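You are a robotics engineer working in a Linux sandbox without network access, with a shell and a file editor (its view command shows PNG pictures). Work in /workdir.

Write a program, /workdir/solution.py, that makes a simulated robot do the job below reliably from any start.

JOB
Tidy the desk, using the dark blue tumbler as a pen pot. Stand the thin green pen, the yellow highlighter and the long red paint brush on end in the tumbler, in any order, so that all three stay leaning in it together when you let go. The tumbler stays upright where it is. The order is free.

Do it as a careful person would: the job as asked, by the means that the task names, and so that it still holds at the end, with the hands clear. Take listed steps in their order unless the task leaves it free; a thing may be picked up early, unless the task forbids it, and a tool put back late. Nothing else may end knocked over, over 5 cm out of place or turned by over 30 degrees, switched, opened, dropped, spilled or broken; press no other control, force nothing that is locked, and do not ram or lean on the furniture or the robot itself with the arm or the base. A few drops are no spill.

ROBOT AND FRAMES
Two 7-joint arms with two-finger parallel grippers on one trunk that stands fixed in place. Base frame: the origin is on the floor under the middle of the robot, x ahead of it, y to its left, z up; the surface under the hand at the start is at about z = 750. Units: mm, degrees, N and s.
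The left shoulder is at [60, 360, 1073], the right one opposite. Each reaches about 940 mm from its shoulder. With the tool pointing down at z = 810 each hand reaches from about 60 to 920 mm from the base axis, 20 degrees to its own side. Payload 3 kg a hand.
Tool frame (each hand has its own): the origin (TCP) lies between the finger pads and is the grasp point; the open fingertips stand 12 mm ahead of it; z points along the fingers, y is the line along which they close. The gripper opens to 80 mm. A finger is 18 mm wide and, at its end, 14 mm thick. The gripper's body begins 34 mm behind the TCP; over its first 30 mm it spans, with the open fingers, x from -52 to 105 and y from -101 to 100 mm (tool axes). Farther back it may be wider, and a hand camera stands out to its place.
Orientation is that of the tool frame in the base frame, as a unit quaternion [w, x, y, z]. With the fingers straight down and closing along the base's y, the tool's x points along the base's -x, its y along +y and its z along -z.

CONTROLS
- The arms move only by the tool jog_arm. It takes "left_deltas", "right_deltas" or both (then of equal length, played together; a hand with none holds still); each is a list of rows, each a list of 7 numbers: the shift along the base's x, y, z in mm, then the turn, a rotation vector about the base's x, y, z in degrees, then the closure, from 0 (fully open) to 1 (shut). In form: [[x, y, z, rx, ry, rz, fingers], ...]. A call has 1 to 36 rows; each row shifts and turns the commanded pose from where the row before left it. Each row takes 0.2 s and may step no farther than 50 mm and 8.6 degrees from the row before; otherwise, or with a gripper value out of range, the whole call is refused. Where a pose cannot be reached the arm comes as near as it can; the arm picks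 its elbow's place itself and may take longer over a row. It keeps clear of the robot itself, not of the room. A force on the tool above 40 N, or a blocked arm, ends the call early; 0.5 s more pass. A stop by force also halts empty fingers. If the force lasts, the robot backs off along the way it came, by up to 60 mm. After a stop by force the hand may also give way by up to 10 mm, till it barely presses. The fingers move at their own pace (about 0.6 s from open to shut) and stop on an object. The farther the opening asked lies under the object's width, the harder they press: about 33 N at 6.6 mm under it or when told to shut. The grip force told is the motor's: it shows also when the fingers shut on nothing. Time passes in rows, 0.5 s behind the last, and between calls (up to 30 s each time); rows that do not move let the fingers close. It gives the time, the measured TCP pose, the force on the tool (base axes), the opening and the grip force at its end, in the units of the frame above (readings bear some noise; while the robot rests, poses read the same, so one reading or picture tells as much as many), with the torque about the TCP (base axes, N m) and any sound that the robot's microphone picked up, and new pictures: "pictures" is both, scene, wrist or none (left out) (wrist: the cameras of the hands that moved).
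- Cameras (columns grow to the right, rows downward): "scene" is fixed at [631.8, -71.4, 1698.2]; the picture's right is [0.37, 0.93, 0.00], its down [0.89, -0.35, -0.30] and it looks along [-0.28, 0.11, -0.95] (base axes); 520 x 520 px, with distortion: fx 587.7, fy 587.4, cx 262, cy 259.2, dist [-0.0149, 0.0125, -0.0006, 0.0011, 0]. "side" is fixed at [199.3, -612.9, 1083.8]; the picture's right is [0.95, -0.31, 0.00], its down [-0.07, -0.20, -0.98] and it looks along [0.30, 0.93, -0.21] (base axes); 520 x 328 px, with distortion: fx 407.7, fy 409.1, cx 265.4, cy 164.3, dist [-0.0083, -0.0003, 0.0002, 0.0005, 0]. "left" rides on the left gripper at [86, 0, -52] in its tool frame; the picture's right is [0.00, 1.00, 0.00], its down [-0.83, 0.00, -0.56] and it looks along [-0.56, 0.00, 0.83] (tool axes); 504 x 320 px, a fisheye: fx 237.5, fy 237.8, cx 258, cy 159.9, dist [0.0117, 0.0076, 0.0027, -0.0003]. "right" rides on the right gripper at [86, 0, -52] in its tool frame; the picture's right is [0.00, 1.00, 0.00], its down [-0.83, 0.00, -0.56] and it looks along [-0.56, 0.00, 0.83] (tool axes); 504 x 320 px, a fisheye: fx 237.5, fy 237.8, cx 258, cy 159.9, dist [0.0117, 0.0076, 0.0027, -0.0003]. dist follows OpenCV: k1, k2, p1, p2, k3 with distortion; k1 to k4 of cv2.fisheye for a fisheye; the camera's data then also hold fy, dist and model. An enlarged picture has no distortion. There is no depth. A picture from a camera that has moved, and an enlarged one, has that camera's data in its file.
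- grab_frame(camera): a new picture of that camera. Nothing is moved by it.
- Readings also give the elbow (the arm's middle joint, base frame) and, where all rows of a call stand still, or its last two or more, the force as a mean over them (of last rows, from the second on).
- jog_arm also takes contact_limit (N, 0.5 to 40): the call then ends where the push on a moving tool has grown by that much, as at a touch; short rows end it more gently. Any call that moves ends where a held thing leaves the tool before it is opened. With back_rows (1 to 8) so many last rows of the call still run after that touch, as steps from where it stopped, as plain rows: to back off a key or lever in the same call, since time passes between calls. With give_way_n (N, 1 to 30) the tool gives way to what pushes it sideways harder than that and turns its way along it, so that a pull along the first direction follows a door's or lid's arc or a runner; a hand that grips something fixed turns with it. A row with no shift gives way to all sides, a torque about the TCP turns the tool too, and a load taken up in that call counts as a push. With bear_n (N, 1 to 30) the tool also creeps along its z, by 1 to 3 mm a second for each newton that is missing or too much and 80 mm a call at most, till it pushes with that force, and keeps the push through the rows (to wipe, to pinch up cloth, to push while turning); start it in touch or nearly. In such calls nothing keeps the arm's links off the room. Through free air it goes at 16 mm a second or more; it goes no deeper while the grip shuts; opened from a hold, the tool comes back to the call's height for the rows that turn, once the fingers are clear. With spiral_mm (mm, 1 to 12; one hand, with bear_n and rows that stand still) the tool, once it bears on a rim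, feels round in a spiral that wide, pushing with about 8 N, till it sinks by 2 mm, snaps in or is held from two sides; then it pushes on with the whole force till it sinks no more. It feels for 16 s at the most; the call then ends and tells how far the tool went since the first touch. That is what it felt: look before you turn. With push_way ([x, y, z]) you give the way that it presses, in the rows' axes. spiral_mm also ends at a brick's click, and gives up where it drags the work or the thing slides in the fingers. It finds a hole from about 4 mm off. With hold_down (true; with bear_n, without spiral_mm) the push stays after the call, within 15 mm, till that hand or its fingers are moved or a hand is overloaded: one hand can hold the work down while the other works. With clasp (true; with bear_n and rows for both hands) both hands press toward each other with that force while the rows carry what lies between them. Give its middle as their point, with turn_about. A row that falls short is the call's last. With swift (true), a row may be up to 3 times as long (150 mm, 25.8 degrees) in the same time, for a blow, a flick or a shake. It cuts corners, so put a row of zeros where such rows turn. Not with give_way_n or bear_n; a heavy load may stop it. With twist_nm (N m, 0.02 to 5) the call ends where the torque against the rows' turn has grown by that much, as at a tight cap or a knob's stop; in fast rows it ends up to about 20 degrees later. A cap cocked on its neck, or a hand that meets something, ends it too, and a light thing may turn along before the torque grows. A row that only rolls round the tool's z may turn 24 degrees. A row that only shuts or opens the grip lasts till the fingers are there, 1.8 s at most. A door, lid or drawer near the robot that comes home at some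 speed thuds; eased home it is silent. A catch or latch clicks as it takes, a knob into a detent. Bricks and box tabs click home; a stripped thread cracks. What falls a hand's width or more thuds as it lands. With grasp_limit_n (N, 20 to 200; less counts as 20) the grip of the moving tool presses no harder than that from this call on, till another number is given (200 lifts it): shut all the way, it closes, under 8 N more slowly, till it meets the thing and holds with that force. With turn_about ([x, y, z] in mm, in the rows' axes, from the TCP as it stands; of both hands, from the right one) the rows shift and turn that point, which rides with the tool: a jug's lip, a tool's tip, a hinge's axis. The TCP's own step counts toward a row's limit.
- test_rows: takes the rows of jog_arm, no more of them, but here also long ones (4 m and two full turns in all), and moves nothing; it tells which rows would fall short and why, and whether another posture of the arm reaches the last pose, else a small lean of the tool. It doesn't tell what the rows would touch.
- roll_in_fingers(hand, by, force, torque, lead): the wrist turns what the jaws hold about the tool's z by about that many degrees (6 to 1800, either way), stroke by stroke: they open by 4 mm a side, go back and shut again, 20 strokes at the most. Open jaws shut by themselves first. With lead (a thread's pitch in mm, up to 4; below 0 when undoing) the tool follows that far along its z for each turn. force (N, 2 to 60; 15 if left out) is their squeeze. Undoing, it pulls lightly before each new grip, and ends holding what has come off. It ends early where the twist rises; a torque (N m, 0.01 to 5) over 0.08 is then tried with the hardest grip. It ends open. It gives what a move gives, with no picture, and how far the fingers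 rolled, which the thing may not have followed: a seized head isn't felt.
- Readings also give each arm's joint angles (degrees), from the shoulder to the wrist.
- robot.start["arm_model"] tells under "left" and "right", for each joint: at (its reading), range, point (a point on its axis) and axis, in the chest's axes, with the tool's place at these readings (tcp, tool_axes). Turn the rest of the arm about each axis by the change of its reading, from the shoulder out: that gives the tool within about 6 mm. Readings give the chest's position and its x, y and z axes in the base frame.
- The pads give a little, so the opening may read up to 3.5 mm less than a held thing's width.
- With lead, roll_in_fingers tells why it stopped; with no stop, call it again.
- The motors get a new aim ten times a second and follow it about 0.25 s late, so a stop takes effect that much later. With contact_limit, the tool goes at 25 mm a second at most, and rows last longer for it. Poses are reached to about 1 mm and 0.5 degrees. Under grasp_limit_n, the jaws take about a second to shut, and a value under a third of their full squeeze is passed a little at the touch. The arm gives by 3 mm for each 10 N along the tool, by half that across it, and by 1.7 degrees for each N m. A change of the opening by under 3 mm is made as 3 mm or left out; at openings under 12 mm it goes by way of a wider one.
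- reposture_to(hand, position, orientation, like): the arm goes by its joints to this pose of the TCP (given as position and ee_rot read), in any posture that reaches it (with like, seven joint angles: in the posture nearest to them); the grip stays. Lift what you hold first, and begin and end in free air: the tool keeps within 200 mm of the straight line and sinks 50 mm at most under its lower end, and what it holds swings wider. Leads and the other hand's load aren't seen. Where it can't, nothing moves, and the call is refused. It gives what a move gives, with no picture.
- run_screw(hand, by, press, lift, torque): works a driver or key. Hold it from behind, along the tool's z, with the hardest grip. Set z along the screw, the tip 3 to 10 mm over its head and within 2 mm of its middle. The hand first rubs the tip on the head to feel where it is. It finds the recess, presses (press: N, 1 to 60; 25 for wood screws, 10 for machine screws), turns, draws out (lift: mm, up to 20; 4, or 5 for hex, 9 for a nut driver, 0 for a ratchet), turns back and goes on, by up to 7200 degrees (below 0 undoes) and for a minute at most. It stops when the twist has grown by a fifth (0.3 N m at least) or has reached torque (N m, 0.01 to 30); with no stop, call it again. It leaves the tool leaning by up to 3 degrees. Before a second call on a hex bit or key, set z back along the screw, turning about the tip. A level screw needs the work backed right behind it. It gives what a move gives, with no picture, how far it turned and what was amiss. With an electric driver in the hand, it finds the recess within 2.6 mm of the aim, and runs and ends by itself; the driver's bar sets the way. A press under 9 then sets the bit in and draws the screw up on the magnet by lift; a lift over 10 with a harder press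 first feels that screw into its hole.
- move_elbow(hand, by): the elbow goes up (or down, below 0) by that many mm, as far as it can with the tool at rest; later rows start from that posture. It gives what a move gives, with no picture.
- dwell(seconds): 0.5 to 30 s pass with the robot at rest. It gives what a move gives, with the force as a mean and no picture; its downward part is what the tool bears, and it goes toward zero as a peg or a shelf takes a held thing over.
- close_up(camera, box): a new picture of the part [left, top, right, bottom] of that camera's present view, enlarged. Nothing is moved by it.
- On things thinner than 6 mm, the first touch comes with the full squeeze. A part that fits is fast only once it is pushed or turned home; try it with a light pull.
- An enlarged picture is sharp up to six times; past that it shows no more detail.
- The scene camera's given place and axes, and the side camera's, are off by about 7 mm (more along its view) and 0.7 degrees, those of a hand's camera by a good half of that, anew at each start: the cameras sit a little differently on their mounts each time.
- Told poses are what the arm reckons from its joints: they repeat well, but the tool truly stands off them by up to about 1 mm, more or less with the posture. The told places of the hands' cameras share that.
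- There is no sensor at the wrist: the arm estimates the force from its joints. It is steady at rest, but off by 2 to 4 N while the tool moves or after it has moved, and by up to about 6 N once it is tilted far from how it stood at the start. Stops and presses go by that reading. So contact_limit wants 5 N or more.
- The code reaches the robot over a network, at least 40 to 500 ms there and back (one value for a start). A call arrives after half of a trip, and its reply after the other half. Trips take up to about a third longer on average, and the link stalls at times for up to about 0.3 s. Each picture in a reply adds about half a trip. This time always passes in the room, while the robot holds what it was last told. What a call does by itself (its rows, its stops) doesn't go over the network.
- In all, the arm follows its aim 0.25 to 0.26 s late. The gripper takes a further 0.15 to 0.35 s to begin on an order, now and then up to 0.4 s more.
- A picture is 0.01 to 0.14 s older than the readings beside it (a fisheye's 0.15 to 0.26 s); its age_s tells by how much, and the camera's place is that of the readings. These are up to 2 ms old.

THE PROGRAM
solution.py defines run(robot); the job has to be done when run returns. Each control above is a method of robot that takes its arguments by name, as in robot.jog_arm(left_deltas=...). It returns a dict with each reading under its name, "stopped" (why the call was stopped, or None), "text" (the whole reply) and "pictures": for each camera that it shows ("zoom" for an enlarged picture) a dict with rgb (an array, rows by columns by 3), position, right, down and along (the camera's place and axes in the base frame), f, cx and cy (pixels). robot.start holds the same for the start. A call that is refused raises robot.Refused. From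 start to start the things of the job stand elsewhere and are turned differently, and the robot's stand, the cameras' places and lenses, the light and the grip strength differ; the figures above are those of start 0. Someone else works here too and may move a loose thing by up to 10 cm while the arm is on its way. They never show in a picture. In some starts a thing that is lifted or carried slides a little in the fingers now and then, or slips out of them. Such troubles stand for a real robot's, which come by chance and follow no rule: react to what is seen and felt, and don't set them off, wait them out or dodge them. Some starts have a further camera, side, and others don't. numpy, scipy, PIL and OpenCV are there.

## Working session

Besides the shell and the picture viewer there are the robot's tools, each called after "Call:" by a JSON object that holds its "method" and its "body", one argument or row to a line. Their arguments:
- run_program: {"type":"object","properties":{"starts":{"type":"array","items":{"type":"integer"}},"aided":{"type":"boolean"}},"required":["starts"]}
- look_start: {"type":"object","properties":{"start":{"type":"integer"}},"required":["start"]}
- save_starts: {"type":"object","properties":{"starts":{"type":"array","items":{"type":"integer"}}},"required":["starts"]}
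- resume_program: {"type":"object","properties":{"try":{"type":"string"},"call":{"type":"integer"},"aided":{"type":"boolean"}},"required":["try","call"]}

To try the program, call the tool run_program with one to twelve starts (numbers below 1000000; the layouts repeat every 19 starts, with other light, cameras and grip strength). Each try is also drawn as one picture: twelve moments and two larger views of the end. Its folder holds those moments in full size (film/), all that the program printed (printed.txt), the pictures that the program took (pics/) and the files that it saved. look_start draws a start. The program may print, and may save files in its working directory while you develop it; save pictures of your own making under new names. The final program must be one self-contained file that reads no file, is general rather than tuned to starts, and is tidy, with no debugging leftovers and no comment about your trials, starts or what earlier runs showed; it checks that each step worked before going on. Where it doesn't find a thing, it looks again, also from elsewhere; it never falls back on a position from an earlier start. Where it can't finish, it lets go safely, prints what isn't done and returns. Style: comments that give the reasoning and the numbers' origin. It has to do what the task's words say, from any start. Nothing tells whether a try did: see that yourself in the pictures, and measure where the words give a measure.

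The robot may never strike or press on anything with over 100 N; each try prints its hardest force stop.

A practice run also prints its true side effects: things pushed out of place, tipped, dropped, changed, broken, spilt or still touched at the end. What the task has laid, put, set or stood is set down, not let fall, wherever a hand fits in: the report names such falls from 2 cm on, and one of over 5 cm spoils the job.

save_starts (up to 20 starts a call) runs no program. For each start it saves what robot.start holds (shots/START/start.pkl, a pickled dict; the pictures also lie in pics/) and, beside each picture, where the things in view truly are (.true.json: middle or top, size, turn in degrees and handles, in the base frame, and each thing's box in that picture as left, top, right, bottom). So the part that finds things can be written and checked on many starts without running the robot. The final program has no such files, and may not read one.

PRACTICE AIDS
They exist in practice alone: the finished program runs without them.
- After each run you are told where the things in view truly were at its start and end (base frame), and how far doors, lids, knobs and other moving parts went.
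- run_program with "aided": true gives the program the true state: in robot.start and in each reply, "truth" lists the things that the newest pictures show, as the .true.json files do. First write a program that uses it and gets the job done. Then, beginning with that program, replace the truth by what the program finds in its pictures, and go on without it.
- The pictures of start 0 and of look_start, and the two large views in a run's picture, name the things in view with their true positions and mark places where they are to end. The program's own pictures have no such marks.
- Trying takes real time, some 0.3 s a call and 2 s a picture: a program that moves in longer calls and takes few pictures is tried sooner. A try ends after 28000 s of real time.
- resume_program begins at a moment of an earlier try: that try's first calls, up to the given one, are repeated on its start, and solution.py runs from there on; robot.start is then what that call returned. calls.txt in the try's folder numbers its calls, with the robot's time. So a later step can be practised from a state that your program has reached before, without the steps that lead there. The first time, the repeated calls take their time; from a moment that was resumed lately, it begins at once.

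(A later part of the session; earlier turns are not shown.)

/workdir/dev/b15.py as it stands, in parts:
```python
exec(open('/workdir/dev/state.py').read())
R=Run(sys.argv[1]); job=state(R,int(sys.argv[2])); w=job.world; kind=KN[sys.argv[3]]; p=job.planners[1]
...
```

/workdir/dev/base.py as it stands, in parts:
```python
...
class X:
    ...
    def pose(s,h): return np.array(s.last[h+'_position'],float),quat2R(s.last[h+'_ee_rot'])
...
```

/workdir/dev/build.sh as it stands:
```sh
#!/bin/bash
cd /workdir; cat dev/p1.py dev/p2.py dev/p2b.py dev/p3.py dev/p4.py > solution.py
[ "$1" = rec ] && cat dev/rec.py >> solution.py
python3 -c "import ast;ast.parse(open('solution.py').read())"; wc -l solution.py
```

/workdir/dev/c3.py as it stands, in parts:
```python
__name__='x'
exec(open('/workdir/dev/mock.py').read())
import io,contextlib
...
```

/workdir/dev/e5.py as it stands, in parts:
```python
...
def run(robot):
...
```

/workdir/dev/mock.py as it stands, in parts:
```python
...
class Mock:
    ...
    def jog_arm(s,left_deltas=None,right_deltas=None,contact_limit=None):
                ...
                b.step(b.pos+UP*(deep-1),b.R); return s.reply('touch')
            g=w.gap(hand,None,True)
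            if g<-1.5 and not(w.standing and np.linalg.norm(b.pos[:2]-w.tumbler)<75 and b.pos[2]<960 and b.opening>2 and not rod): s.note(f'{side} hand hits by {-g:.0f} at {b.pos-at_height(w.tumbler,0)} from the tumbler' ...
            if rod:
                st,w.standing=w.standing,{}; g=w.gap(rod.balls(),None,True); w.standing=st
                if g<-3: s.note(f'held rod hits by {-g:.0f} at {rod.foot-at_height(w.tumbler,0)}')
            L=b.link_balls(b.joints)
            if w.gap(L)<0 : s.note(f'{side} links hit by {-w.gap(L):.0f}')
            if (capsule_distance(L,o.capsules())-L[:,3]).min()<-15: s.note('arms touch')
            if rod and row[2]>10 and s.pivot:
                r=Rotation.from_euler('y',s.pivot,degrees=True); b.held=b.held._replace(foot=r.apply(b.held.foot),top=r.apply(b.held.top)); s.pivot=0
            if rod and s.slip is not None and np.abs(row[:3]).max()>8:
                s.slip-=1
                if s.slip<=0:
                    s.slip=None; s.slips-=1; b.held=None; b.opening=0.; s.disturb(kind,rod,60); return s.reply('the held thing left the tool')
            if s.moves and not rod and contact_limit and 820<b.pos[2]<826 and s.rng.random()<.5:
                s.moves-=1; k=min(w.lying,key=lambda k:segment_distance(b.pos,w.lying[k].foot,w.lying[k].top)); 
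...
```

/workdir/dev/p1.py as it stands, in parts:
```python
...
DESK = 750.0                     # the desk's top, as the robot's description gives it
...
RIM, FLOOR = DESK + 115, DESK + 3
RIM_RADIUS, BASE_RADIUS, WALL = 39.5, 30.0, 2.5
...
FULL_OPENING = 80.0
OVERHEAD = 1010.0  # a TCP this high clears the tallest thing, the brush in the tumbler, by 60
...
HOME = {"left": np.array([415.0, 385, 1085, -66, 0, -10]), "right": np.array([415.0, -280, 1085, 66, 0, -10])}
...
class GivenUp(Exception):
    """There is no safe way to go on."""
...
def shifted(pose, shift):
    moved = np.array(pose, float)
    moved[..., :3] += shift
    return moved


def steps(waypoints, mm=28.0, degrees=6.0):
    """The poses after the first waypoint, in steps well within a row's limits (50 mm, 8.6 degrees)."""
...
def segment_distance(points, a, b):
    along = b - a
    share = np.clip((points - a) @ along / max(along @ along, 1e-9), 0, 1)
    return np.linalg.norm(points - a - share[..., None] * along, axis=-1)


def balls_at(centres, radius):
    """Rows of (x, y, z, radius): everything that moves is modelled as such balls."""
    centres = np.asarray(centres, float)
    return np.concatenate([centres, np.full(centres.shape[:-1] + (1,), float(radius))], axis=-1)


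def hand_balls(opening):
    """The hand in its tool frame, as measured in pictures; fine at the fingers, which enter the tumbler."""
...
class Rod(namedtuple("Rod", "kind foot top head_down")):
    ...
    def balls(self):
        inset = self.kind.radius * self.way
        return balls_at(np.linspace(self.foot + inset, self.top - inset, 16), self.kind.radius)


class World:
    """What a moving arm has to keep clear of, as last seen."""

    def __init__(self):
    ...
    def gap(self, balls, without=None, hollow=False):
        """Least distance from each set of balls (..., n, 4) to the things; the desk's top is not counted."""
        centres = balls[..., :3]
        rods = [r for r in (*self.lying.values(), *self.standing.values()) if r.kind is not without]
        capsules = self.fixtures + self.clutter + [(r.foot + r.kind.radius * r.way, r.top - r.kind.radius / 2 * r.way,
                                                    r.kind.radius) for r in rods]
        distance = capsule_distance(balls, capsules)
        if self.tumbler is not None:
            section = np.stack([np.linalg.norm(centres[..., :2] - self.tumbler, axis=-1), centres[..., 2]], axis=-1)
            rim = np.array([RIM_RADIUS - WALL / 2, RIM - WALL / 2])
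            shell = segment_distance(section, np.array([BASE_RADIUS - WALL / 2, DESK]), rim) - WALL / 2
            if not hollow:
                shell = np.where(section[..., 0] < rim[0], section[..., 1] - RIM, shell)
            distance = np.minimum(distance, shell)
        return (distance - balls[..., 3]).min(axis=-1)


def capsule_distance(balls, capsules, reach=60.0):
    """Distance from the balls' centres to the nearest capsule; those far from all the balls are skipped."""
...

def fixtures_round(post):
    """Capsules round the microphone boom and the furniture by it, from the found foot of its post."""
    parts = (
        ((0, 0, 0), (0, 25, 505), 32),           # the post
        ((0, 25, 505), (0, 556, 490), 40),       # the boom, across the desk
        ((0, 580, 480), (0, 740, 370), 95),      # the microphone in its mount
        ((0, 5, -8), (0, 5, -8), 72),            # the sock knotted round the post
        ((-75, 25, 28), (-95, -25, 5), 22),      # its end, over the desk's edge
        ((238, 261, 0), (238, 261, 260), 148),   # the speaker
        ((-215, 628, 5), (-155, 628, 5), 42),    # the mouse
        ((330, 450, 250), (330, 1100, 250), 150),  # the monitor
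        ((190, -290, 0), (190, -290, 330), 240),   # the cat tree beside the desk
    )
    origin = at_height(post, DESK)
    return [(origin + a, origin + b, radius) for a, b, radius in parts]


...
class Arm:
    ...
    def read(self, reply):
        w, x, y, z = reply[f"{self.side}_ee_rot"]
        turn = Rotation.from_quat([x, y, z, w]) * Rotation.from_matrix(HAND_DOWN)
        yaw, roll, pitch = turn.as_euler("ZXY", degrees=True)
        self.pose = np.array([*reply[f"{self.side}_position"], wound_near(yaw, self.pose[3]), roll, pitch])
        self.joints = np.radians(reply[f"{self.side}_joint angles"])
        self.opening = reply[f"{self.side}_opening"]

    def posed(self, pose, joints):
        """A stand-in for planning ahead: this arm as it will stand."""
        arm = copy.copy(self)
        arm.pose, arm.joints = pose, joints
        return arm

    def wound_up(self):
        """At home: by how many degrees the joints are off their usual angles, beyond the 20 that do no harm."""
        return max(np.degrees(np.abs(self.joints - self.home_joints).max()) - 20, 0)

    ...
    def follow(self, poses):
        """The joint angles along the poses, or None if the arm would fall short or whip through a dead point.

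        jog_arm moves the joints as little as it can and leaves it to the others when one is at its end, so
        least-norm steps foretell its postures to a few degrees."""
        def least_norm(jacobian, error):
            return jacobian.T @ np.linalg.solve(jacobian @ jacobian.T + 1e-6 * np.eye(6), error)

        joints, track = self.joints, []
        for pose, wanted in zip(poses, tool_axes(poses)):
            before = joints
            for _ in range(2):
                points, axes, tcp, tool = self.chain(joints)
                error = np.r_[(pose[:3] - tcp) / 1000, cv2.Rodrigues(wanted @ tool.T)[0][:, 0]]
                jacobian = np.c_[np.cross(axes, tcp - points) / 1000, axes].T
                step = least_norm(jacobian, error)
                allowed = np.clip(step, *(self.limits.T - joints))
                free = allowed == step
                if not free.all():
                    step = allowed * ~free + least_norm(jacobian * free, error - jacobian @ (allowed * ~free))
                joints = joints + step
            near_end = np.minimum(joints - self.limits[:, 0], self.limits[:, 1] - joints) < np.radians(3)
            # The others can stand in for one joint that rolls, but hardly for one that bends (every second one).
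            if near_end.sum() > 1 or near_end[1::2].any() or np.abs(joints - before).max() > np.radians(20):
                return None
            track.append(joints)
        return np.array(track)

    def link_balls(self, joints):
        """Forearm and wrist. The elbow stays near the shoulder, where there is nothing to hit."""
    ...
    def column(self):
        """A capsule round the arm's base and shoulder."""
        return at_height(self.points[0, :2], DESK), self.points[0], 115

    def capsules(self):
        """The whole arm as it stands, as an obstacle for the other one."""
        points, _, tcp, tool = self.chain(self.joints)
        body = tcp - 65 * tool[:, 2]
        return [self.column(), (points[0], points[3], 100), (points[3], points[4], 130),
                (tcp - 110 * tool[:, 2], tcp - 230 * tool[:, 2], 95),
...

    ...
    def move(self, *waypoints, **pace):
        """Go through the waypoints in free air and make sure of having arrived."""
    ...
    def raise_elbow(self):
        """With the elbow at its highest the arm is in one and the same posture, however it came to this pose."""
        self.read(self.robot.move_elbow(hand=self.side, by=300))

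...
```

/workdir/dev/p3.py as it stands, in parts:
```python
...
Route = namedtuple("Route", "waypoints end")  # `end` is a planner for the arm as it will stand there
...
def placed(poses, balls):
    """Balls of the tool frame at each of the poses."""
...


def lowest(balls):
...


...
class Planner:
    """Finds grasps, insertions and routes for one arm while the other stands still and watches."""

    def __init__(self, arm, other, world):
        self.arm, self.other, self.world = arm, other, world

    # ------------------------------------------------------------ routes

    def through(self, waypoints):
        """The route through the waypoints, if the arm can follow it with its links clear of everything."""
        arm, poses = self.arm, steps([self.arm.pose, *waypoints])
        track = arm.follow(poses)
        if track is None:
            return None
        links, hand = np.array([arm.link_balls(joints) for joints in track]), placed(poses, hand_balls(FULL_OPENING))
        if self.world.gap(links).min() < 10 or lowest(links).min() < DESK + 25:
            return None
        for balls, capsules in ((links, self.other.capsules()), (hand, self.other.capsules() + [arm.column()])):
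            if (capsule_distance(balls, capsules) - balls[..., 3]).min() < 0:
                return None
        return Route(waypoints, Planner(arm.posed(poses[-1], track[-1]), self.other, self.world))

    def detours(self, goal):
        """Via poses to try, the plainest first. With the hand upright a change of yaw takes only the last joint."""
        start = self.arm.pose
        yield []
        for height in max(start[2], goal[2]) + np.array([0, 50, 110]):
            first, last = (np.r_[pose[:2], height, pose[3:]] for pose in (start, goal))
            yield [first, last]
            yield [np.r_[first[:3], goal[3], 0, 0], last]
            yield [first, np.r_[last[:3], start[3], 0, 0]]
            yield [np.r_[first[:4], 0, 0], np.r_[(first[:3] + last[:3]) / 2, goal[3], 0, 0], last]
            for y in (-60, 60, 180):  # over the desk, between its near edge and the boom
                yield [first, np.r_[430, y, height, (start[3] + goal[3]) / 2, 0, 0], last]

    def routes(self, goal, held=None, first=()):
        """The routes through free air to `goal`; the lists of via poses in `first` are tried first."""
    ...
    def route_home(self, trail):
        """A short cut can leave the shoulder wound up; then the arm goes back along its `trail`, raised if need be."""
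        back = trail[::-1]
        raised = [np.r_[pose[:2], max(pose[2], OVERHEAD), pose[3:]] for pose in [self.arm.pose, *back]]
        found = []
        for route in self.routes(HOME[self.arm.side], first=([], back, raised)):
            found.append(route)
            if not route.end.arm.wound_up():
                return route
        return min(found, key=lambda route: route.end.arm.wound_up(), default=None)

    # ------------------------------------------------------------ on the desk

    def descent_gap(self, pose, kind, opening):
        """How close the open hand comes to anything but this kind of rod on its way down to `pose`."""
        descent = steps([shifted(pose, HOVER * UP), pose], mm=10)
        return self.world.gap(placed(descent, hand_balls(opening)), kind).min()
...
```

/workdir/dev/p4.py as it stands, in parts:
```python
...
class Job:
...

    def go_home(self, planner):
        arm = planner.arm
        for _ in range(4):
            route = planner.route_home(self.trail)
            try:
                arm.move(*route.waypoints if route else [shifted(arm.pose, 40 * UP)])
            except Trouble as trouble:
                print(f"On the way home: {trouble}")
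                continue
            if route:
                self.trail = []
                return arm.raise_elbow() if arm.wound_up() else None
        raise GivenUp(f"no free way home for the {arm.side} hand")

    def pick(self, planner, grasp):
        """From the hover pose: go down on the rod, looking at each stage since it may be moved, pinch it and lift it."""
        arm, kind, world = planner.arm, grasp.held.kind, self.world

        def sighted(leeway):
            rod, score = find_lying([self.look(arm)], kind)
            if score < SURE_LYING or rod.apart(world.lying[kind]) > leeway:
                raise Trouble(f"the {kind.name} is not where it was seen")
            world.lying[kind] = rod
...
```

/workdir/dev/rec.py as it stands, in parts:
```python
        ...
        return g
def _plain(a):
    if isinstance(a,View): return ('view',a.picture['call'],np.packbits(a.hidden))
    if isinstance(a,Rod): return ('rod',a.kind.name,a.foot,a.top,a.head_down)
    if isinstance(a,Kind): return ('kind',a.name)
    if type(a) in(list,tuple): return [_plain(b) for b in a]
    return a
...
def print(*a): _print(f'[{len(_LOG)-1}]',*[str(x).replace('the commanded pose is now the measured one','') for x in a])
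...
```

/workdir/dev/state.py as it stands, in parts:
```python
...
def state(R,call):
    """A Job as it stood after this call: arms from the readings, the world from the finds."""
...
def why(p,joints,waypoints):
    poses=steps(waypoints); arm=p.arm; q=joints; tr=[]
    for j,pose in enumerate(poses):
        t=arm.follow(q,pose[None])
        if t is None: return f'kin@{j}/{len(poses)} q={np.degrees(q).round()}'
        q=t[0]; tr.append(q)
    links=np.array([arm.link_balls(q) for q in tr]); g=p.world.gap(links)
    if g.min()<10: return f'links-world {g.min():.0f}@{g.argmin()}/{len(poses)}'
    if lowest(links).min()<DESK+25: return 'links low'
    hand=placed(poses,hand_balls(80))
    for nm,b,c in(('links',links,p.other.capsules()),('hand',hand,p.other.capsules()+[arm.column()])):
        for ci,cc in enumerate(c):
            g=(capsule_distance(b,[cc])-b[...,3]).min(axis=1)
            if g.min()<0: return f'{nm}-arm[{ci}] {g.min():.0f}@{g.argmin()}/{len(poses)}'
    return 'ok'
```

```bash
cd /workdir; python3 - <<'E'
p='dev/p1.py'; s=open(p).read()
s=s.replace('''            near_end = np.minimum(joints - self.limits[:, 0], self.limits[:, 1] - joints) < np.radians(3)
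''','''            room = np.where(joints < before, joints - self.limits[:, 0], self.limits[:, 1] - joints)
            near_end = room < np.radians(3)
''')
open(p,'w').write(s)
p='dev/p3.py'; s=open(p).read()
a=s.index("    def through(self, waypoints):"); b=s.index("    def detours(self, goal):")
s=s[:a]+'''    def through(self, waypoints):
        """The route through the waypoints, if the arm can follow it with its links clear of everything.

        Where it already stands a little too near to something, it may draw away."""
        arm, poses = self.arm, np.vstack([self.arm.pose, steps([self.arm.pose, *waypoints])])
        track = arm.follow(poses)
        if track is None:
            return None
        links, hand = np.array([arm.link_balls(joints) for joints in track]), placed(poses, hand_balls(FULL_OPENING))
        other = self.other.capsules()
        for spare in (self.world.gap(links) - 10, lowest(links) - DESK - 25,
                      capsule_gap(links, other), capsule_gap(hand, other + [arm.column()])):
            if spare.min() < min(0, spare[0] - 1):
                return None
        return Route(waypoints, Planner(arm.posed(poses[-1], track[-1]), self.other, self.world))

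'''+s[b:]
open(p,'w').write(s)
p='dev/p1.py'; s=open(p).read()
a=s.index("        centres = balls[..., :3]\n        rods = [r for"); b=s.index("def fixtures_round(post):")
s=s[:a]+'''        rods = [rod.capsule() for rod in (*self.lying.values(), *self.standing.values()) if rod.kind is not without]
        gap = capsule_gap(balls, self.fixtures + self.clutter + rods)
        if self.tumbler is None:
            return gap
        section = np.stack([np.linalg.norm(balls[..., :2] - self.tumbler, axis=-1), balls[..., 2]], axis=-1)
        rim = np.array([RIM_RADIUS - WALL / 2, RIM - WALL / 2])
        shell = segment_distance(section, np.array([BASE_RADIUS - WALL / 2, DESK]), rim) - WALL / 2
        if not hollow:
            shell = np.where(section[..., 0] < rim[0], section[..., 1] - RIM, shell)
        return np.minimum(gap, (shell - balls[..., 3]).min(axis=-1))


def capsule_gap(balls, capsules, far=60.0):
    """Least distance from each set of balls to the capsules (end, end, radius); those `far` from all are skipped."""
    centres = balls[..., :3]
    margin = balls[..., 3].max() + far
    low, high = centres.reshape(-1, 3).min(axis=0) - margin, centres.reshape(-1, 3).max(axis=0) + margin
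    distance = np.full(centres.shape[:-1], margin)
    for a, b, radius in capsules:
        if (np.minimum(a, b) - radius < high).all() and (np.maximum(a, b) + radius > low).all():
            distance = np.minimum(distance, segment_distance(centres, a, b) - radius)
    return (distance - balls[..., 3]).min(axis=-1)


'''+s[b:]
s=s.replace('''        return balls_at(np.linspace(self.foot + inset, self.top - inset, 16), self.kind.radius)
''','''        return balls_at(np.linspace(self.foot + inset, self.top - inset, 16), self.kind.radius)

    def capsule(self):
        inset = self.kind.radius * self.way
        return self.foot + inset, self.top - inset / 2, self.kind.radius
''')
open(p,'w').write(s)
p='dev/mock.py'; s=open(p).read()
s=s.replace("(capsule_distance(L,o.capsules())-L[:,3]).min()","capsule_gap(L,o.capsules())")
open(p,'w').write(s)
p='dev/state.py'; s=open(p).read()
s=s.replace("(capsule_distance(b,[cc])-b[...,3]).min(axis=1)","capsule_gap(b,[cc])").replace("t=arm.follow(q,pose[None])","t=arm.posed(pose,q).follow(pose[None])")
open(p,'w').write(s)
E
cat > dev/c4.py <<'E'
__name__='x'
exec(open('/workdir/dev/mock.py').read())
src=open('/workdir/dev/state.py').read(); exec(src[src.index('def why'):])
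_rh=Planner.route_home
def rh(s,trail):
    r=_rh(s,trail)
    if not r:
        a=s.arm; print('NOHOME',a.pose,np.degrees(a.joints)); print('  trail',np.array(trail)); 
        print('  direct',why(s,a.joints,[a.pose,HOME[a.side]]),'| back',why(s,a.joints,[a.pose,*trail[::-1],HOME[a.side]]))
        print('  hand gap',s.world.gap(placed(steps([a.pose,*trail[::-1],HOME[a.side]]),hand_balls(a.opening))))
        sys.exit()
    return r
Planner.route_home=rh
seed=int(sys.argv[2]); M=Mock(seed%19,seed,int(sys.argv[1])); M.errands=M.shifts=0; run(M)
E
export OMP_NUM_THREADS=1 OPENBLAS_NUM_THREADS=1; (python3 dev/c4.py 3 109 | tail -12 > /tmp/a.txt &  (python3 dev/c4.py 3 126 | tail -12; python3 dev/c4.py 3 127| tail -12) > /tmp/b.txt; wait); cat /tmp/a.txt /tmp/b.txt
```

```text
    in [-96.   7. -45.] cost 14 [  -1.    4.   35.  128.   64.   38. -115.]
  > SHIFT paint brush left [474. 211. 762.   4.   0.   0.] [ 0. 92.  0.  0.] cost 0 1 9.8s
  > stand paint brush right [475. 165. 765.  29.   0.  30.] [  0. 130.  30.   0.] cost 5 1 6.9s
   paint brush now at [-193.  422.] 15
Fetching the paint brush: the held thing left the tool
  > stand paint brush left [493. 166. 765.  15.   0.  30.] [  0. 130.  30.   0.] cost 5 1 8.1s
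    in [-84.  -3. -51.] cost 21 [ -36.   12.   71.  128.   63.   32. -103.]
NOHOME [528.  50. 987. -84.  -3. -51.] [ -47.   15.   76.  134.   66.   32. -113.]
  trail [[ 493.  166.  875.   15.    0.   30.]
 [ 536.  -11. 1036.  -84.   -3.  -51.]]
  direct kin@1/14 q=[ -57.    4.   82.  137.   70.   39. -113.] | back links-world 3@29/41
  hand gap [60. 60. 60. 60. 60. 60. 60. 60. 60. 60. 60. 60. 60. 60. 60. 60. 59. 51. 46. 45. 48. 55. 56. 53. 55. 60. 60. 60. 60. 60. 60. 60. 60. 59. 52. 48. 45. 44. 44. 46. 46.]
  > SHIFT paint brush left [554.  57. 762.  56.   0.   0.] [ 0. 92.  0.  0.] cost 0 1 13.8s
  > stand paint brush right [525. 113. 765.  59.   0.  30.] [  0. 130.  30.   0.] cost 5 1 9.4s
   paint brush now at [-142.  330.] 62
Fetching the paint brush: the held thing left the tool
  > stand paint brush left [526. 149. 765.  62.   0.  30.] [  0. 130.  30.   0.] cost 5 1 3.8s
    in [-48.   7. -52.] cost 26 [  -3.   19.   45.  116. -112.    7.   91.]
NOHOME [506. -67. 984. -48.   7. -52.] [ -14.   22.   54.  122. -135.   10.  110.]
  trail [[ 526.  149.  875.   62.    0.   30.]
 [ 516. -114. 1034.  -48.    7.  -52.]]
  direct kin@7/17 q=[ -55.   -4.   69.  131. -129.  -30.   98.] | back links-world 7@33/50
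  hand gap [60. 60. 60. 60. 60. 60. 60. 60. 60. 60. 60. 60. 60. 60. 60. 60. 60. 60. 60. 60. 60. 60. 60. 60. 60. 60. 60. 60. 60. 60. 60. 60. 60. 60. 60. 60. 60. 60. 60. 60. 60. 60. 60. 59. 55. 53. 51. 50. 49.
 50.]
   pen now at [-246.  258.] 58
   tumbler moved to [-283.  378.]
!! left hand hits by 7 at [ 145.  207. 1108.] from the tumbler
  > SHIFT highlighter left [608. -79. 764. 118.   0.  20.] [ 0. 77. 20.  0.] cost 7 1 9.0s
   highlighter now at [ 25. 162.] 118
Fetching the highlighter: the highlighter is not where it was seen
NOHOME [607. -80. 874. 118.   0.  20.] [ 70.  41. -35. 102.  56.  34. 119.]
  trail [[608. -79. 874. 118.   0.  20.]]
  direct links-world 7@10/32 | back links-world 6@11/33
  hand gap [45. 45. 47. 50. 53. 57. 60. 60. 60. 60. 60. 60. 60. 60. 60. 60. 60. 60. 60. 60. 60. 60. 60. 60. 57. 53. 49. 47. 45. 45. 45. 45. 46.]
```

```bash
cd /workdir; python3 - <<'E'
p='dev/p3.py'; s=open(p).read()
s=s.replace('''    """Finds grasps, insertions and routes for one arm while the other stands still and watches."""

    def __init__(self, arm, other, world):
        self.arm, self.other, self.world = arm, other, world
''','''    """Finds grasps, insertions and routes for one arm while the other stands still and watches."""

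    def __init__(self, arm, other, world, clearance=10):
        self.arm, self.other, self.world, self.clearance = arm, other, world, clearance
''')
s=s.replace("self.world.gap(links) - 10, lowest","self.world.gap(links) - self.clearance, lowest")
s=s.replace('''        """A short cut can leave the shoulder wound up; then the arm goes back along its `trail`, raised if need be."""
        back = trail[::-1]
        raised = [np.r_[pose[:2], max(pose[2], OVERHEAD), pose[3:]] for pose in [self.arm.pose, *back]]
        found = []
        for route in self.routes(HOME[self.arm.side], first=([], back, raised)):
            found.append(route)
            if not route.end.arm.wound_up():
                return route
        return min(found, key=lambda route: route.end.arm.wound_up(), default=None)
''','''        """A short cut can leave the shoulder wound up; then the arm goes back along its `trail`, raised if need be.

        The links' and the boom's models are each 10 mm and more too thick, which is drawn on if nothing else works."""
        back = trail[::-1]
        raised = [np.r_[pose[:2], max(pose[2], OVERHEAD), pose[3:]] for pose in [self.arm.pose, *back]]
        for clearance in (self.clearance, 0, -10):
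            planner, found = Planner(self.arm, self.other, self.world, clearance), []
            for route in planner.routes(HOME[self.arm.side], first=([], back, raised)):
                found.append(route)
                if not route.end.arm.wound_up():
                    break
            if found:
                return min(found, key=lambda route: route.end.arm.wound_up())
        return None
''')
open(p,'w').write(s)
p='dev/p4.py'; s=open(p).read()
a=s.index("    def go_home(self"); b=s.index("    def pick(self")
s=s[:a]+'''    def go_home(self, planner):
        arm = planner.arm
        for _ in range(3):
            route = planner.route_home(self.trail)
            try:
                if route is None:  # from a little nearer to its base the arm has more ways
                    arm.move(shifted(arm.pose, (-40, 0, 20)))
                    continue
                arm.move(*route.waypoints)
            except Trouble as trouble:
                print(f"On the way home: {trouble}")
                continue
            self.trail = []
            if arm.wound_up():
                arm.raise_elbow()
            return
        raise GivenUp(f"no free way home for the {arm.side} hand")

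'''+s[b:]
open(p,'w').write(s)
E
dev/build.sh rec; sed -i 's/^def _plain(a):/def _plain(a):/' dev/rec.py; cat > /tmp/go.sh <<'E'
cd /workdir; export OMP_NUM_THREADS=1 OPENBLAS_NUM_THREADS=1
timeout 3000 python3 dev/mock.py 2 109 126 127 200:240 > /tmp/a.txt 2>&1
E
nohup bash /tmp/go.sh >/dev/null 2>&1 &
```

```text
1455 solution.py
```

Call:
{"method": "run_program", "body": {
  "starts": [0,4,12,13,16,17],
  "aided": true
}}

```text
start 0: the program ran to its end; ended at 434 s after 247 calls; force stops 0; side effects: none; picture: runs/010_start0/film.png
truly, at the start (base frame, mm): pen middle [409.0, -28.0, 755.0], turned -72.0 degrees; travel tumbler middle [638.0, 39.0, 808.0], turned -101.0 degrees; highlighter middle [455.0, 135.0, 758.0], turned -7.0 degrees; paint brush middle [422.0, 180.0, 756.0], turned 0.0 degrees; lower boom arm middle [700.0, -156.0, 1029.0], turned to -0.0 degrees (shut -25.0, open 20.0); microphone middle [700.0, 547.0, 1174.0], turned to -0.0 degrees (shut -35.0, open 35.0); boom swivel middle [700.0, -165.0, 806.0], turned to -0.0 degrees (shut -20.0, open 75.0); upper boom arm middle [698.0, 132.0, 1251.0], turned to -0.0 degrees (shut -20.0, open 45.0); knotted sock middle [699.0, -161.0, 780.0]; knotted sock middle [613.0, -177.0, 696.0]; mouse wheel middle [545.0, 466.0, 784.0], turned to 0.0 degrees (shut 0.0, open 360.0); computer mouse middle [515.0, 462.0, 773.0], turned -82.0 degrees; studio speaker middle [938.0, 95.0, 930.0], turned -115.0 degrees
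truly, at the end (base frame, mm): pen middle [649.0, 36.0, 818.0], turned -136.0 degrees; travel tumbler middle [638.0, 39.0, 808.0], turned -101.0 degrees; highlighter middle [644.0, 47.0, 814.0], turned -117.0 degrees; paint brush middle [641.0, 19.0, 840.0], turned -46.0 degrees; lower boom arm middle [700.0, -156.0, 1029.0], turned to -0.0 degrees (shut -25.0, open 20.0); computer mouse middle [515.0, 462.0, 773.0], turned -82.0 degrees; microphone middle [700.0, 547.0, 1174.0], turned to -0.0 degrees (shut -35.0, open 35.0); black keyboard mute key middle [500.0, 622.0, 774.0], slid to -0.0 (shut 0.0, open 4.0); black keyboard number pad enter key middle [519.0, 622.0, 774.0], slid to -0.0 (shut 0.0, open 4.0); black keyboard calc key middle [538.0, 623.0, 774.0], slid to -0.0 (shut 0.0, open 4.0); black keyboard number pad dot key middle [500.0, 641.0, 774.0], slid to -0.0 (shut 0.0, open 4.0); boom swivel middle [700.0, -165.0, 806.0], turned to -0.0 degrees (shut -20.0, open 75.0); upper boom arm middle [698.0, 132.0, 1251.0], turned to -0.0 degrees (shut -20.0, open 45.0); black keyboard number pad three key middle [519.0, 641.0, 774.0], slid to -0.0 (shut 0.0, open 4.0); black keyboard plus key middle [557.0, 623.0, 774.0], slid to -0.0 (shut 0.0, open 4.0); black keyboard number pad six key middle [538.0, 642.0, 774.0], slid to -0.0 (shut 0.0, open 4.0)
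truly, parts that move: lower boom arm turns from -25 (shut) to 20 (open) degrees: -0 at the start, -0 to -0 on the way, -0 at the end; microphone turns from -35 (shut) to 35 (open) degrees: -0 at the start, -0 to -0 on the way, -0 at the end; boom swivel turns from -20 (shut) to 75 (open) degrees: -0 at the start, -0 to -0 on the way, -0 at the end; upper boom arm turns from -20 (shut) to 45 (open) degrees: -0 at the start, -0 to -0 on the way, -0 at the end; mouse wheel turns from 0 (shut) to 360 (open) degrees: 0 at the start, 0 to 0 on the way, 0 at the end; black keyboard mute key slides from 0 (shut) to 4 (open) mm: -0 at the start, -0 to -0 on the way, -0 at the end; black keyboard number pad enter key slides from 0 (shut) to 4 (open) mm: -0 at the start, -0 to -0 on the way, -0 at the end; black keyboard calc key slides from 0 (shut) to 4 (open) mm: -0 at the start, -0 to -0 on the way, -0 at the end
[54] Fetching the highlighter: stopped in row 4 (right hand): the held thing left the tool; 
[82] Fetching the highlighter: stopped in row 4 (right hand): the held thing left the tool; 
[247] Done: all three stand in the tumbler.
cpu 59.8

start 4: the program ran to its end; ended at 408 s after 256 calls; force stops 0; side effects: none; picture: runs/010_start4/film.png
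truly, at the start (base frame, mm): pen middle [352.0, -6.0, 755.0], turned -121.0 degrees; travel tumbler middle [523.0, 51.0, 808.0], turned 140.0 degrees; highlighter middle [537.0, -72.0, 758.0], turned 145.0 degrees; paint brush middle [372.0, 130.0, 756.0], turned 0.0 degrees; lower boom arm middle [650.0, -206.0, 1029.0], turned to -0.0 degrees (shut -25.0, open 20.0); microphone middle [650.0, 497.0, 1174.0], turned to -0.0 degrees (shut -35.0, open 35.0); upper boom arm middle [648.0, 82.0, 1251.0], turned to -0.0 degrees (shut -20.0, open 45.0); boom swivel middle [650.0, -215.0, 806.0], turned to -0.0 degrees (shut -20.0, open 75.0); knotted sock middle [649.0, -211.0, 780.0]; mouse wheel middle [495.0, 416.0, 784.0], turned to 0.0 degrees (shut 0.0, open 360.0); computer mouse middle [465.0, 412.0, 773.0], turned -82.0 degrees; studio speaker middle [888.0, 45.0, 930.0], turned -115.0 degrees; knotted sock middle [563.0, -227.0, 696.0]
truly, at the end (base frame, mm): pen middle [520.0, 57.0, 817.0], turned -71.0 degrees; travel tumbler middle [523.0, 51.0, 808.0], turned 140.0 degrees; highlighter middle [530.0, 64.0, 815.0], turned 64.0 degrees; paint brush middle [533.0, 31.0, 842.0], turned -20.0 degrees; lower boom arm middle [650.0, -206.0, 1029.0], turned to -0.0 degrees (shut -25.0, open 20.0); microphone middle [650.0, 497.0, 1174.0], turned to -0.0 degrees (shut -35.0, open 35.0); mouse wheel middle [495.0, 416.0, 784.0], turned to 0.0 degrees (shut 0.0, open 360.0); computer mouse middle [465.0, 412.0, 773.0], turned -82.0 degrees; black keyboard mute key middle [450.0, 572.0, 774.0], slid to -0.0 (shut 0.0, open 4.0); black keyboard number pad enter key middle [469.0, 572.0, 774.0], slid to -0.0 (shut 0.0, open 4.0); boom swivel middle [650.0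, -215.0, 806.0], turned to -0.0 degrees (shut -20.0, open 75.0); black keyboard calc key middle [488.0, 573.0, 774.0], slid to -0.0 (shut 0.0, open 4.0); black keyboard number pad dot key middle [449.0, 591.0, 774.0], slid to -0.0 (shut 0.0, open 4.0); black keyboard plus key middle [507.0, 573.0, 774.0], slid to -0.0 (shut 0.0, open 4.0); black keyboard number pad three key middle [468.0, 591.0, 774.0], slid to -0.0 (shut 0.0, open 4.0); black keyboard number pad minus key middle [526.0, 574.0, 774.0], slid to -0.0 (shut 0.0, open 4.0)
truly, parts that move: lower boom arm turns from -25 (shut) to 20 (open) degrees: -0 at the start, -0 to -0 on the way, -0 at the end; microphone turns from -35 (shut) to 35 (open) degrees: -0 at the start, -0 to -0 on the way, -0 at the end; upper boom arm turns from -20 (shut) to 45 (open) degrees: -0 at the start, -0 to -0 on the way, -0 at the end; boom swivel turns from -20 (shut) to 75 (open) degrees: -0 at the start, -0 to -0 on the way, -0 at the end; mouse wheel turns from 0 (shut) to 360 (open) degrees: 0 at the start, 0 to 0 on the way, 0 at the end; black keyboard mute key slides from 0 (shut) to 4 (open) mm: -0 at the start, -0 to -0 on the way, -0 at the end; black keyboard number pad enter key slides from 0 (shut) to 4 (open) mm: -0 at the start, -0 to -0 on the way, -0 at the end; black keyboard calc key slides from 0 (shut) to 4 (open) mm: -0 at the start, -0 to -0 on the way, -0 at the end
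[38] shifting highlighter [537. -73.] 145
[145] Fetching the pen: stopped in row 1 (left hand): the held thing left the tool; 
[256] Done: all three stand in the tumbler.
cpu 56.2

start 12: the program ran to its end; ended at 606 s after 388 calls; force stops 0; side effects: none; picture: runs/010_start12/film.png
truly, at the start (base frame, mm): pen middle [361.0, 87.0, 755.0], turned 70.0 degrees; travel tumbler middle [533.0, -98.0, 808.0], turned 3.0 degrees; highlighter middle [432.0, 107.0, 758.0], turned -81.0 degrees; paint brush middle [538.0, 111.0, 756.0], turned 53.0 degrees; lower boom arm middle [650.0, -206.0, 1029.0], turned to -0.0 degrees (shut -25.0, open 20.0); microphone middle [650.0, 497.0, 1174.0], turned to -0.0 degrees (shut -35.0, open 35.0); upper boom arm middle [648.0, 82.0, 1251.0], turned to -0.0 degrees (shut -20.0, open 45.0); boom swivel middle [650.0, -215.0, 806.0], turned to -0.0 degrees (shut -20.0, open 75.0); knotted sock middle [649.0, -211.0, 780.0]; mouse wheel middle [495.0, 416.0, 784.0], turned to 0.0 degrees (shut 0.0, open 360.0); computer mouse middle [465.0, 412.0, 773.0], turned -82.0 degrees; knotted sock middle [563.0, -227.0, 696.0]; studio speaker middle [888.0, 45.0, 930.0], turned -115.0 degrees
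truly, at the end (base frame, mm): pen middle [535.0, -114.0, 821.0], turned 57.0 degrees; travel tumbler middle [532.0, -98.0, 808.0], turned 3.0 degrees; highlighter middle [537.0, -86.0, 814.0], turned -141.0 degrees; paint brush middle [523.0, -111.0, 845.0], turned -46.0 degrees; lower boom arm middle [650.0, -206.0, 1029.0], turned to -0.0 degrees (shut -25.0, open 20.0); microphone middle [650.0, 497.0, 1174.0], turned to -0.0 degrees (shut -35.0, open 35.0); mouse wheel middle [495.0, 416.0, 784.0], turned to 0.0 degrees (shut 0.0, open 360.0); computer mouse middle [465.0, 412.0, 773.0], turned -82.0 degrees; black keyboard mute key middle [450.0, 572.0, 774.0], slid to -0.0 (shut 0.0, open 4.0); black keyboard number pad enter key middle [469.0, 572.0, 774.0], slid to -0.0 (shut 0.0, open 4.0); boom swivel middle [650.0, -215.0, 806.0], turned to -0.0 degrees (shut -20.0, open 75.0); black keyboard calc key middle [488.0, 573.0, 774.0], slid to -0.0 (shut 0.0, open 4.0); black keyboard number pad dot key middle [450.0, 591.0, 774.0], slid to -0.0 (shut 0.0, open 4.0); black keyboard plus key middle [507.0, 573.0, 774.0], slid to -0.0 (shut 0.0, open 4.0); black keyboard number pad three key middle [469.0, 591.0, 774.0], slid to -0.0 (shut 0.0, open 4.0); black keyboard number pad minus key middle [526.0, 574.0, 774.0], slid to -0.0 (shut 0.0, open 4.0)
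truly, parts that move: lower boom arm turns from -25 (shut) to 20 (open) degrees: -0 at the start, -0 to -0 on the way, -0 at the end; microphone turns from -35 (shut) to 35 (open) degrees: -0 at the start, -0 to -0 on the way, -0 at the end; upper boom arm turns from -20 (shut) to 45 (open) degrees: -0 at the start, -0 to -0 on the way, -0 at the end; boom swivel turns from -20 (shut) to 75 (open) degrees: -0 at the start, -0 to -0 on the way, -0 at the end; mouse wheel turns from 0 (shut) to 360 (open) degrees: 0 at the start, 0 to 0 on the way, 0 at the end; black keyboard mute key slides from 0 (shut) to 4 (open) mm: -0 at the start, -0 to -0 on the way, -0 at the end; black keyboard number pad enter key slides from 0 (shut) to 4 (open) mm: -0 at the start, -0 to -0 on the way, -0 at the end; black keyboard calc key slides from 0 (shut) to 4 (open) mm: -0 at the start, -0 to -0 on the way, -0 at the end
[54] Fetching the highlighter: stopped in row 4 (left hand): the held thing left the tool; 
[134] Fetching the pen: stopped in row 4 (left hand): the held thing left the tool; 
[162] Fetching the pen: stopped in row 4 (left hand): the held thing left the tool; 
[183] Fetching the pen: the pen is not where it was seen
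[195] shifting pen [394. -10.] 66
[388] Done: all three stand in the tumbler.
cpu 88.5

start 13: the program ran to its end; ended at 428 s after 251 calls; force stops 0; side effects: none; picture: runs/010_start13/film.png
truly, at the start (base frame, mm): pen middle [363.0, -95.0, 755.0], turned 43.0 degrees; travel tumbler middle [416.0, 86.0, 808.0], turned 37.0 degrees; highlighter middle [615.0, -93.0, 758.0], turned 118.0 degrees; paint brush middle [399.0, 172.0, 756.0], turned -1.0 degrees; lower boom arm middle [650.0, -256.0, 1029.0], turned to -0.0 degrees (shut -25.0, open 20.0); microphone middle [650.0, 447.0, 1174.0], turned to -0.0 degrees (shut -35.0, open 35.0); upper boom arm middle [648.0, 32.0, 1251.0], turned to -0.0 degrees (shut -20.0, open 45.0); computer mouse middle [465.0, 362.0, 773.0], turned -82.0 degrees; boom swivel middle [650.0, -265.0, 806.0], turned to -0.0 degrees (shut -20.0, open 75.0); black keyboard number pad minus key middle [526.0, 524.0, 774.0], slid to -0.0 (shut 0.0, open 4.0); black keyboard rec key middle [545.0, 524.0, 774.0], slid to -0.0 (shut 0.0, open 4.0); black keyboard plus key middle [507.0, 523.0, 774.0], slid to -0.0 (shut 0.0, open 4.0); black keyboard calc key middle [488.0, 523.0, 774.0], slid to -0.0 (shut 0.0, open 4.0); black keyboard number pad enter key middle [469.0, 522.0, 774.0], slid to -0.0 (shut 0.0, open 4.0); black keyboard mute key middle [450.0, 522.0, 774.0], slid to -0.0 (shut 0.0, open 4.0); black keyboard star key middle [526.0, 543.0, 774.0], slid to -0.0 (shut 0.0, open 4.0)
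truly, at the end (base frame, mm): pen middle [407.0, 89.0, 818.0], turned 44.0 degrees; travel tumbler middle [416.0, 86.0, 808.0], turned 37.0 degrees; highlighter middle [412.0, 76.0, 814.0], turned 99.0 degrees; paint brush middle [420.0, 105.0, 840.0], turned 105.0 degrees; lower boom arm middle [650.0, -256.0, 1029.0], turned to -0.0 degrees (shut -25.0, open 20.0); microphone middle [650.0, 447.0, 1174.0], turned to -0.0 degrees (shut -35.0, open 35.0); mouse wheel middle [495.0, 366.0, 784.0], turned to 0.0 degrees (shut 0.0, open 360.0); computer mouse middle [465.0, 362.0, 773.0], turned -82.0 degrees; black keyboard mute key middle [450.0, 522.0, 774.0], slid to -0.0 (shut 0.0, open 4.0); black keyboard number pad enter key middle [469.0, 522.0, 774.0], slid to -0.0 (shut 0.0, open 4.0); black keyboard calc key middle [488.0, 523.0, 774.0], slid to -0.0 (shut 0.0, open 4.0); black keyboard number pad dot key middle [450.0, 541.0, 774.0], slid to -0.0 (shut 0.0, open 4.0); black keyboard number pad three key middle [469.0, 541.0, 774.0], slid to -0.0 (shut 0.0, open 4.0); black keyboard plus key middle [507.0, 523.0, 774.0], slid to -0.0 (shut 0.0, open 4.0); black keyboard number pad six key middle [488.0, 542.0, 774.0], slid to -0.0 (shut 0.0, open 4.0); black keyboard number pad zero key middle [449.0, 560.0, 774.0], slid to -0.0 (shut 0.0, open 4.0)
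truly, parts that move: lower boom arm turns from -25 (shut) to 20 (open) degrees: -0 at the start, -0 to -0 on the way, -0 at the end; microphone turns from -35 (shut) to 35 (open) degrees: -0 at the start, -0 to -0 on the way, -0 at the end; upper boom arm turns from -20 (shut) to 45 (open) degrees: -0 at the start, -0 to -0 on the way, -0 at the end; boom swivel turns from -20 (shut) to 75 (open) degrees: -0 at the start, -0 to -0 on the way, -0 at the end; black keyboard number pad minus key slides from 0 (shut) to 4 (open) mm: -0 at the start, -0 to -0 on the way, -0 at the end; black keyboard rec key slides from 0 (shut) to 4 (open) mm: -0 at the start, -0 to -0 on the way, -0 at the end; black keyboard plus key slides from 0 (shut) to 4 (open) mm: -0 at the start, -0 to -0 on the way, -0 at the end; black keyboard calc key slides from 0 (shut) to 4 (open) mm: -0 at the start, -0 to -0 on the way, -0 at the end
[38] shifting highlighter [615. -93.] 117
[81] Fetching the highlighter: the highlighter is not where it was seen
[251] Done: all three stand in the tumbler.
cpu 62.8

start 16: the program ran to its end; ended at 1327 s after 610 calls; force stops 0; side effects: none; picture: runs/010_start16/film.png
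truly, at the start (base frame, mm): pen middle [342.0, 23.0, 755.0], turned -153.0 degrees; travel tumbler middle [516.0, -30.0, 808.0], turned -48.0 degrees; highlighter middle [514.0, -127.0, 758.0], turned 170.0 degrees; paint brush middle [352.0, 165.0, 756.0], turned 22.0 degrees; lower boom arm middle [650.0, -206.0, 1029.0], turned to -0.0 degrees (shut -25.0, open 20.0); upper boom arm middle [648.0, 82.0, 1251.0], turned to -0.0 degrees (shut -20.0, open 45.0); microphone middle [650.0, 497.0, 1174.0], turned to -0.0 degrees (shut -35.0, open 35.0); boom swivel middle [650.0, -215.0, 806.0], turned to -0.0 degrees (shut -20.0, open 75.0); knotted sock middle [649.0, -211.0, 780.0]; computer mouse middle [465.0, 412.0, 773.0], turned -82.0 degrees; knotted sock middle [563.0, -227.0, 696.0]; leather wallet middle [663.0, 113.0, 757.0]
truly, at the end (base frame, mm): pen middle [521.0, -25.0, 817.0], turned 55.0 degrees; travel tumbler middle [516.0, -30.0, 808.0], turned -48.0 degrees; highlighter middle [532.0, -29.0, 815.0], turned 41.0 degrees; paint brush middle [516.0, -10.0, 840.0], turned 57.0 degrees; lower boom arm middle [650.0, -206.0, 1029.0], turned to -0.0 degrees (shut -25.0, open 20.0); microphone middle [650.0, 497.0, 1174.0], turned to -0.0 degrees (shut -35.0, open 35.0); mouse wheel middle [495.0, 416.0, 784.0], turned to 0.0 degrees (shut 0.0, open 360.0); computer mouse middle [465.0, 412.0, 773.0], turned -82.0 degrees; black keyboard mute key middle [450.0, 572.0, 774.0], slid to -0.0 (shut 0.0, open 4.0); black keyboard number pad enter key middle [469.0, 572.0, 774.0], slid to -0.0 (shut 0.0, open 4.0); boom swivel middle [650.0, -215.0, 806.0], turned to -0.0 degrees (shut -20.0, open 75.0); black keyboard calc key middle [488.0,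 573.0, 774.0], slid to -0.0 (shut 0.0, open 4.0); black keyboard number pad dot key middle [450.0, 591.0, 774.0], slid to -0.0 (shut 0.0, open 4.0); black keyboard plus key middle [507.0, 573.0, 774.0], slid to -0.0 (shut 0.0, open 4.0); black keyboard number pad three key middle [469.0, 591.0, 774.0], slid to -0.0 (shut 0.0, open 4.0); black keyboard number pad minus key middle [526.0, 574.0, 774.0], slid to -0.0 (shut 0.0, open 4.0)
truly, parts that move: lower boom arm turns from -25 (shut) to 20 (open) degrees: -0 at the start, -0 to -0 on the way, -0 at the end; upper boom arm turns from -20 (shut) to 45 (open) degrees: -0 at the start, -0 to -0 on the way, -0 at the end; microphone turns from -35 (shut) to 35 (open) degrees: -0 at the start, -0 to -0 on the way, -0 at the end; boom swivel turns from -20 (shut) to 75 (open) degrees: -0 at the start, -0 to -0 on the way, -0 at the end; black keyboard mute key slides from 0 (shut) to 4 (open) mm: -0 at the start, -0 to -0 on the way, -0 at the end; black keyboard number pad enter key slides from 0 (shut) to 4 (open) mm: -0 at the start, -0 to -0 on the way, -0 at the end; black keyboard calc key slides from 0 (shut) to 4 (open) mm: -0 at the start, -0 to -0 on the way, -0 at the end; black keyboard number pad dot key slides from 0 (shut) to 4 (open) mm: -0 at the start, -0 to -0 on the way, -0 at the end
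[38] shifting highlighter [ 515. -128.] 169
[80] Fetching the highlighter: the highlighter is not where it was seen
[92] shifting highlighter [398. -27.] 148
[125] shifting highlighter [474.  73.] 150
[259] Fetching the pen: the pen is not where it was seen
[276] Fetching the pen: the pen is not where it was seen
[299] shifting pen [298. 314.] -83
[304] Fetching the pen: the pen is not where it was seen
[323] Fetching the pen: the pen is not where it was seen
[416] Fetching the pen: the pen is not where it was seen
[433] Fetching the pen: the pen is not where it was seen
[462] Fetching the pen: the pen is not where it was seen
[475] shifting pen [296. 384.] 88
[480] Fetching the pen: the pen is not where it was seen
[508] Fetching the pen: the pen is not where it was seen
[530] Fetching the pen: the pen is not where it was seen
[562] Fetching the pen: the pen is not where it was seen
[580] Fetching the pen: the pen is not where it was seen
[593] shifting pen [299. 310.] 86
[598] Fetching the pen: the pen is not where it was seen
[610] Not done; not seen standing in the tumbler: pen
cpu 282.2

start 17: the program ran to its end; ended at 1636 s after 793 calls; force stops 0; side effects: none; picture: runs/010_start17/film.png
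truly, at the start (base frame, mm): pen middle [448.0, -1.0, 755.0], turned 142.0 degrees; travel tumbler middle [616.0, -42.0, 808.0], turned -102.0 degrees; highlighter middle [473.0, -155.0, 758.0], turned -104.0 degrees; paint brush middle [439.0, 156.0, 756.0], turned 162.0 degrees; lower boom arm middle [650.0, -206.0, 1029.0], turned to -0.0 degrees (shut -25.0, open 20.0); upper boom arm middle [648.0, 82.0, 1251.0], turned to -0.0 degrees (shut -20.0, open 45.0); microphone middle [650.0, 497.0, 1174.0], turned to -0.0 degrees (shut -35.0, open 35.0); boom swivel middle [650.0, -215.0, 806.0], turned to -0.0 degrees (shut -20.0, open 75.0); knotted sock middle [649.0, -211.0, 780.0]; mouse wheel middle [495.0, 416.0, 784.0], turned to 0.0 degrees (shut 0.0, open 360.0); leather wallet middle [663.0, 113.0, 757.0]; computer mouse middle [465.0, 412.0, 773.0], turned -82.0 degrees; studio speaker middle [888.0, 45.0, 930.0], turned -115.0 degrees; knotted sock middle [563.0, -227.0, 696.0]
truly, at the end (base frame, mm): pen middle [623.0, -40.0, 818.0], turned 35.0 degrees; travel tumbler middle [616.0, -42.0, 808.0], turned -102.0 degrees; highlighter middle [631.0, -48.0, 815.0], turned 10.0 degrees; paint brush middle [626.0, -23.0, 842.0], turned 37.0 degrees; lower boom arm middle [650.0, -206.0, 1029.0], turned to -0.0 degrees (shut -25.0, open 20.0); microphone middle [650.0, 497.0, 1174.0], turned to -0.0 degrees (shut -35.0, open 35.0); mouse wheel middle [495.0, 416.0, 784.0], turned to 0.0 degrees (shut 0.0, open 360.0); computer mouse middle [465.0, 412.0, 773.0], turned -82.0 degrees; black keyboard mute key middle [450.0, 572.0, 774.0], slid to -0.0 (shut 0.0, open 4.0); black keyboard number pad enter key middle [469.0, 572.0, 774.0], slid to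 -0.0 (shut 0.0, open 4.0); boom swivel middle [650.0, -215.0, 806.0], turned to -0.0 degrees (shut -20.0, open 75.0); black keyboard calc key middle [488.0, 573.0, 774.0], slid to -0.0 (shut 0.0, open 4.0); black keyboard number pad dot key middle [450.0, 591.0, 774.0], slid to -0.0 (shut 0.0, open 4.0); black keyboard plus key middle [507.0, 573.0, 774.0], slid to -0.0 (shut 0.0, open 4.0); black keyboard number pad three key middle [469.0, 591.0, 774.0], slid to -0.0 (shut 0.0, open 4.0); black keyboard number pad minus key middle [526.0, 574.0, 774.0], slid to -0.0 (shut 0.0, open 4.0)
truly, parts that move: lower boom arm turns from -25 (shut) to 20 (open) degrees: -0 at the start, -0 to -0 on the way, -0 at the end; upper boom arm turns from -20 (shut) to 45 (open) degrees: -0 at the start, -0 to -0 on the way, -0 at the end; microphone turns from -35 (shut) to 35 (open) degrees: -0 at the start, -0 to -0 on the way, -0 at the end; boom swivel turns from -20 (shut) to 75 (open) degrees: -0 at the start, -0 to -0 on the way, -0 at the end; mouse wheel turns from 0 (shut) to 360 (open) degrees: 0 at the start, 0 to 0 on the way, 0 at the end; black keyboard mute key slides from 0 (shut) to 4 (open) mm: -0 at the start, -0 to -0 on the way, -0 at the end; black keyboard number pad enter key slides from 0 (shut) to 4 (open) mm: -0 at the start, -0 to -0 on the way, -0 at the end; black keyboard calc key slides from 0 (shut) to 4 (open) mm: -0 at the start, -0 to -0 on the way, -0 at the end
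[154] Fetching the pen: the pen is not where it was seen
[172] Fetching the pen: the pen is not where it was seen
[195] shifting pen [297. 388.] -83
[200] Fetching the pen: the pen is not where it was seen
[240] Fetching the pen: the pen is not where it was seen
[284] Fetching the paint brush: the paint brush is not where it was seen
[386] Fetching the pen: the pen is not where it was seen
[416] Fetching the pen: the pen is not where it was seen
[458] Fetching the pen: the pen is not where it was seen
[471] shifting pen [300. 338.] -85
[480] Fetching the pen: the pen is not where it was seen
[518] Fetching the pen: the pen is not where it was seen
[559] Fetching the pen: the pen is not where it was seen
[600] Fetching the pen: the pen is not where it was seen
[629] Fetching the pen: the pen is not where it was seen
[666] shifting pen [300. 296.] -84
[671] Fetching the pen: the pen is not where it was seen
[690] Fetching the pen: the pen is not where it was seen
[729] Fetching the pen: the pen is not where it was seen
[769] Fetching the pen: the pen is not where it was seen
[793] Not done; not seen standing in the tumbler: pen
cpu 252.5
```

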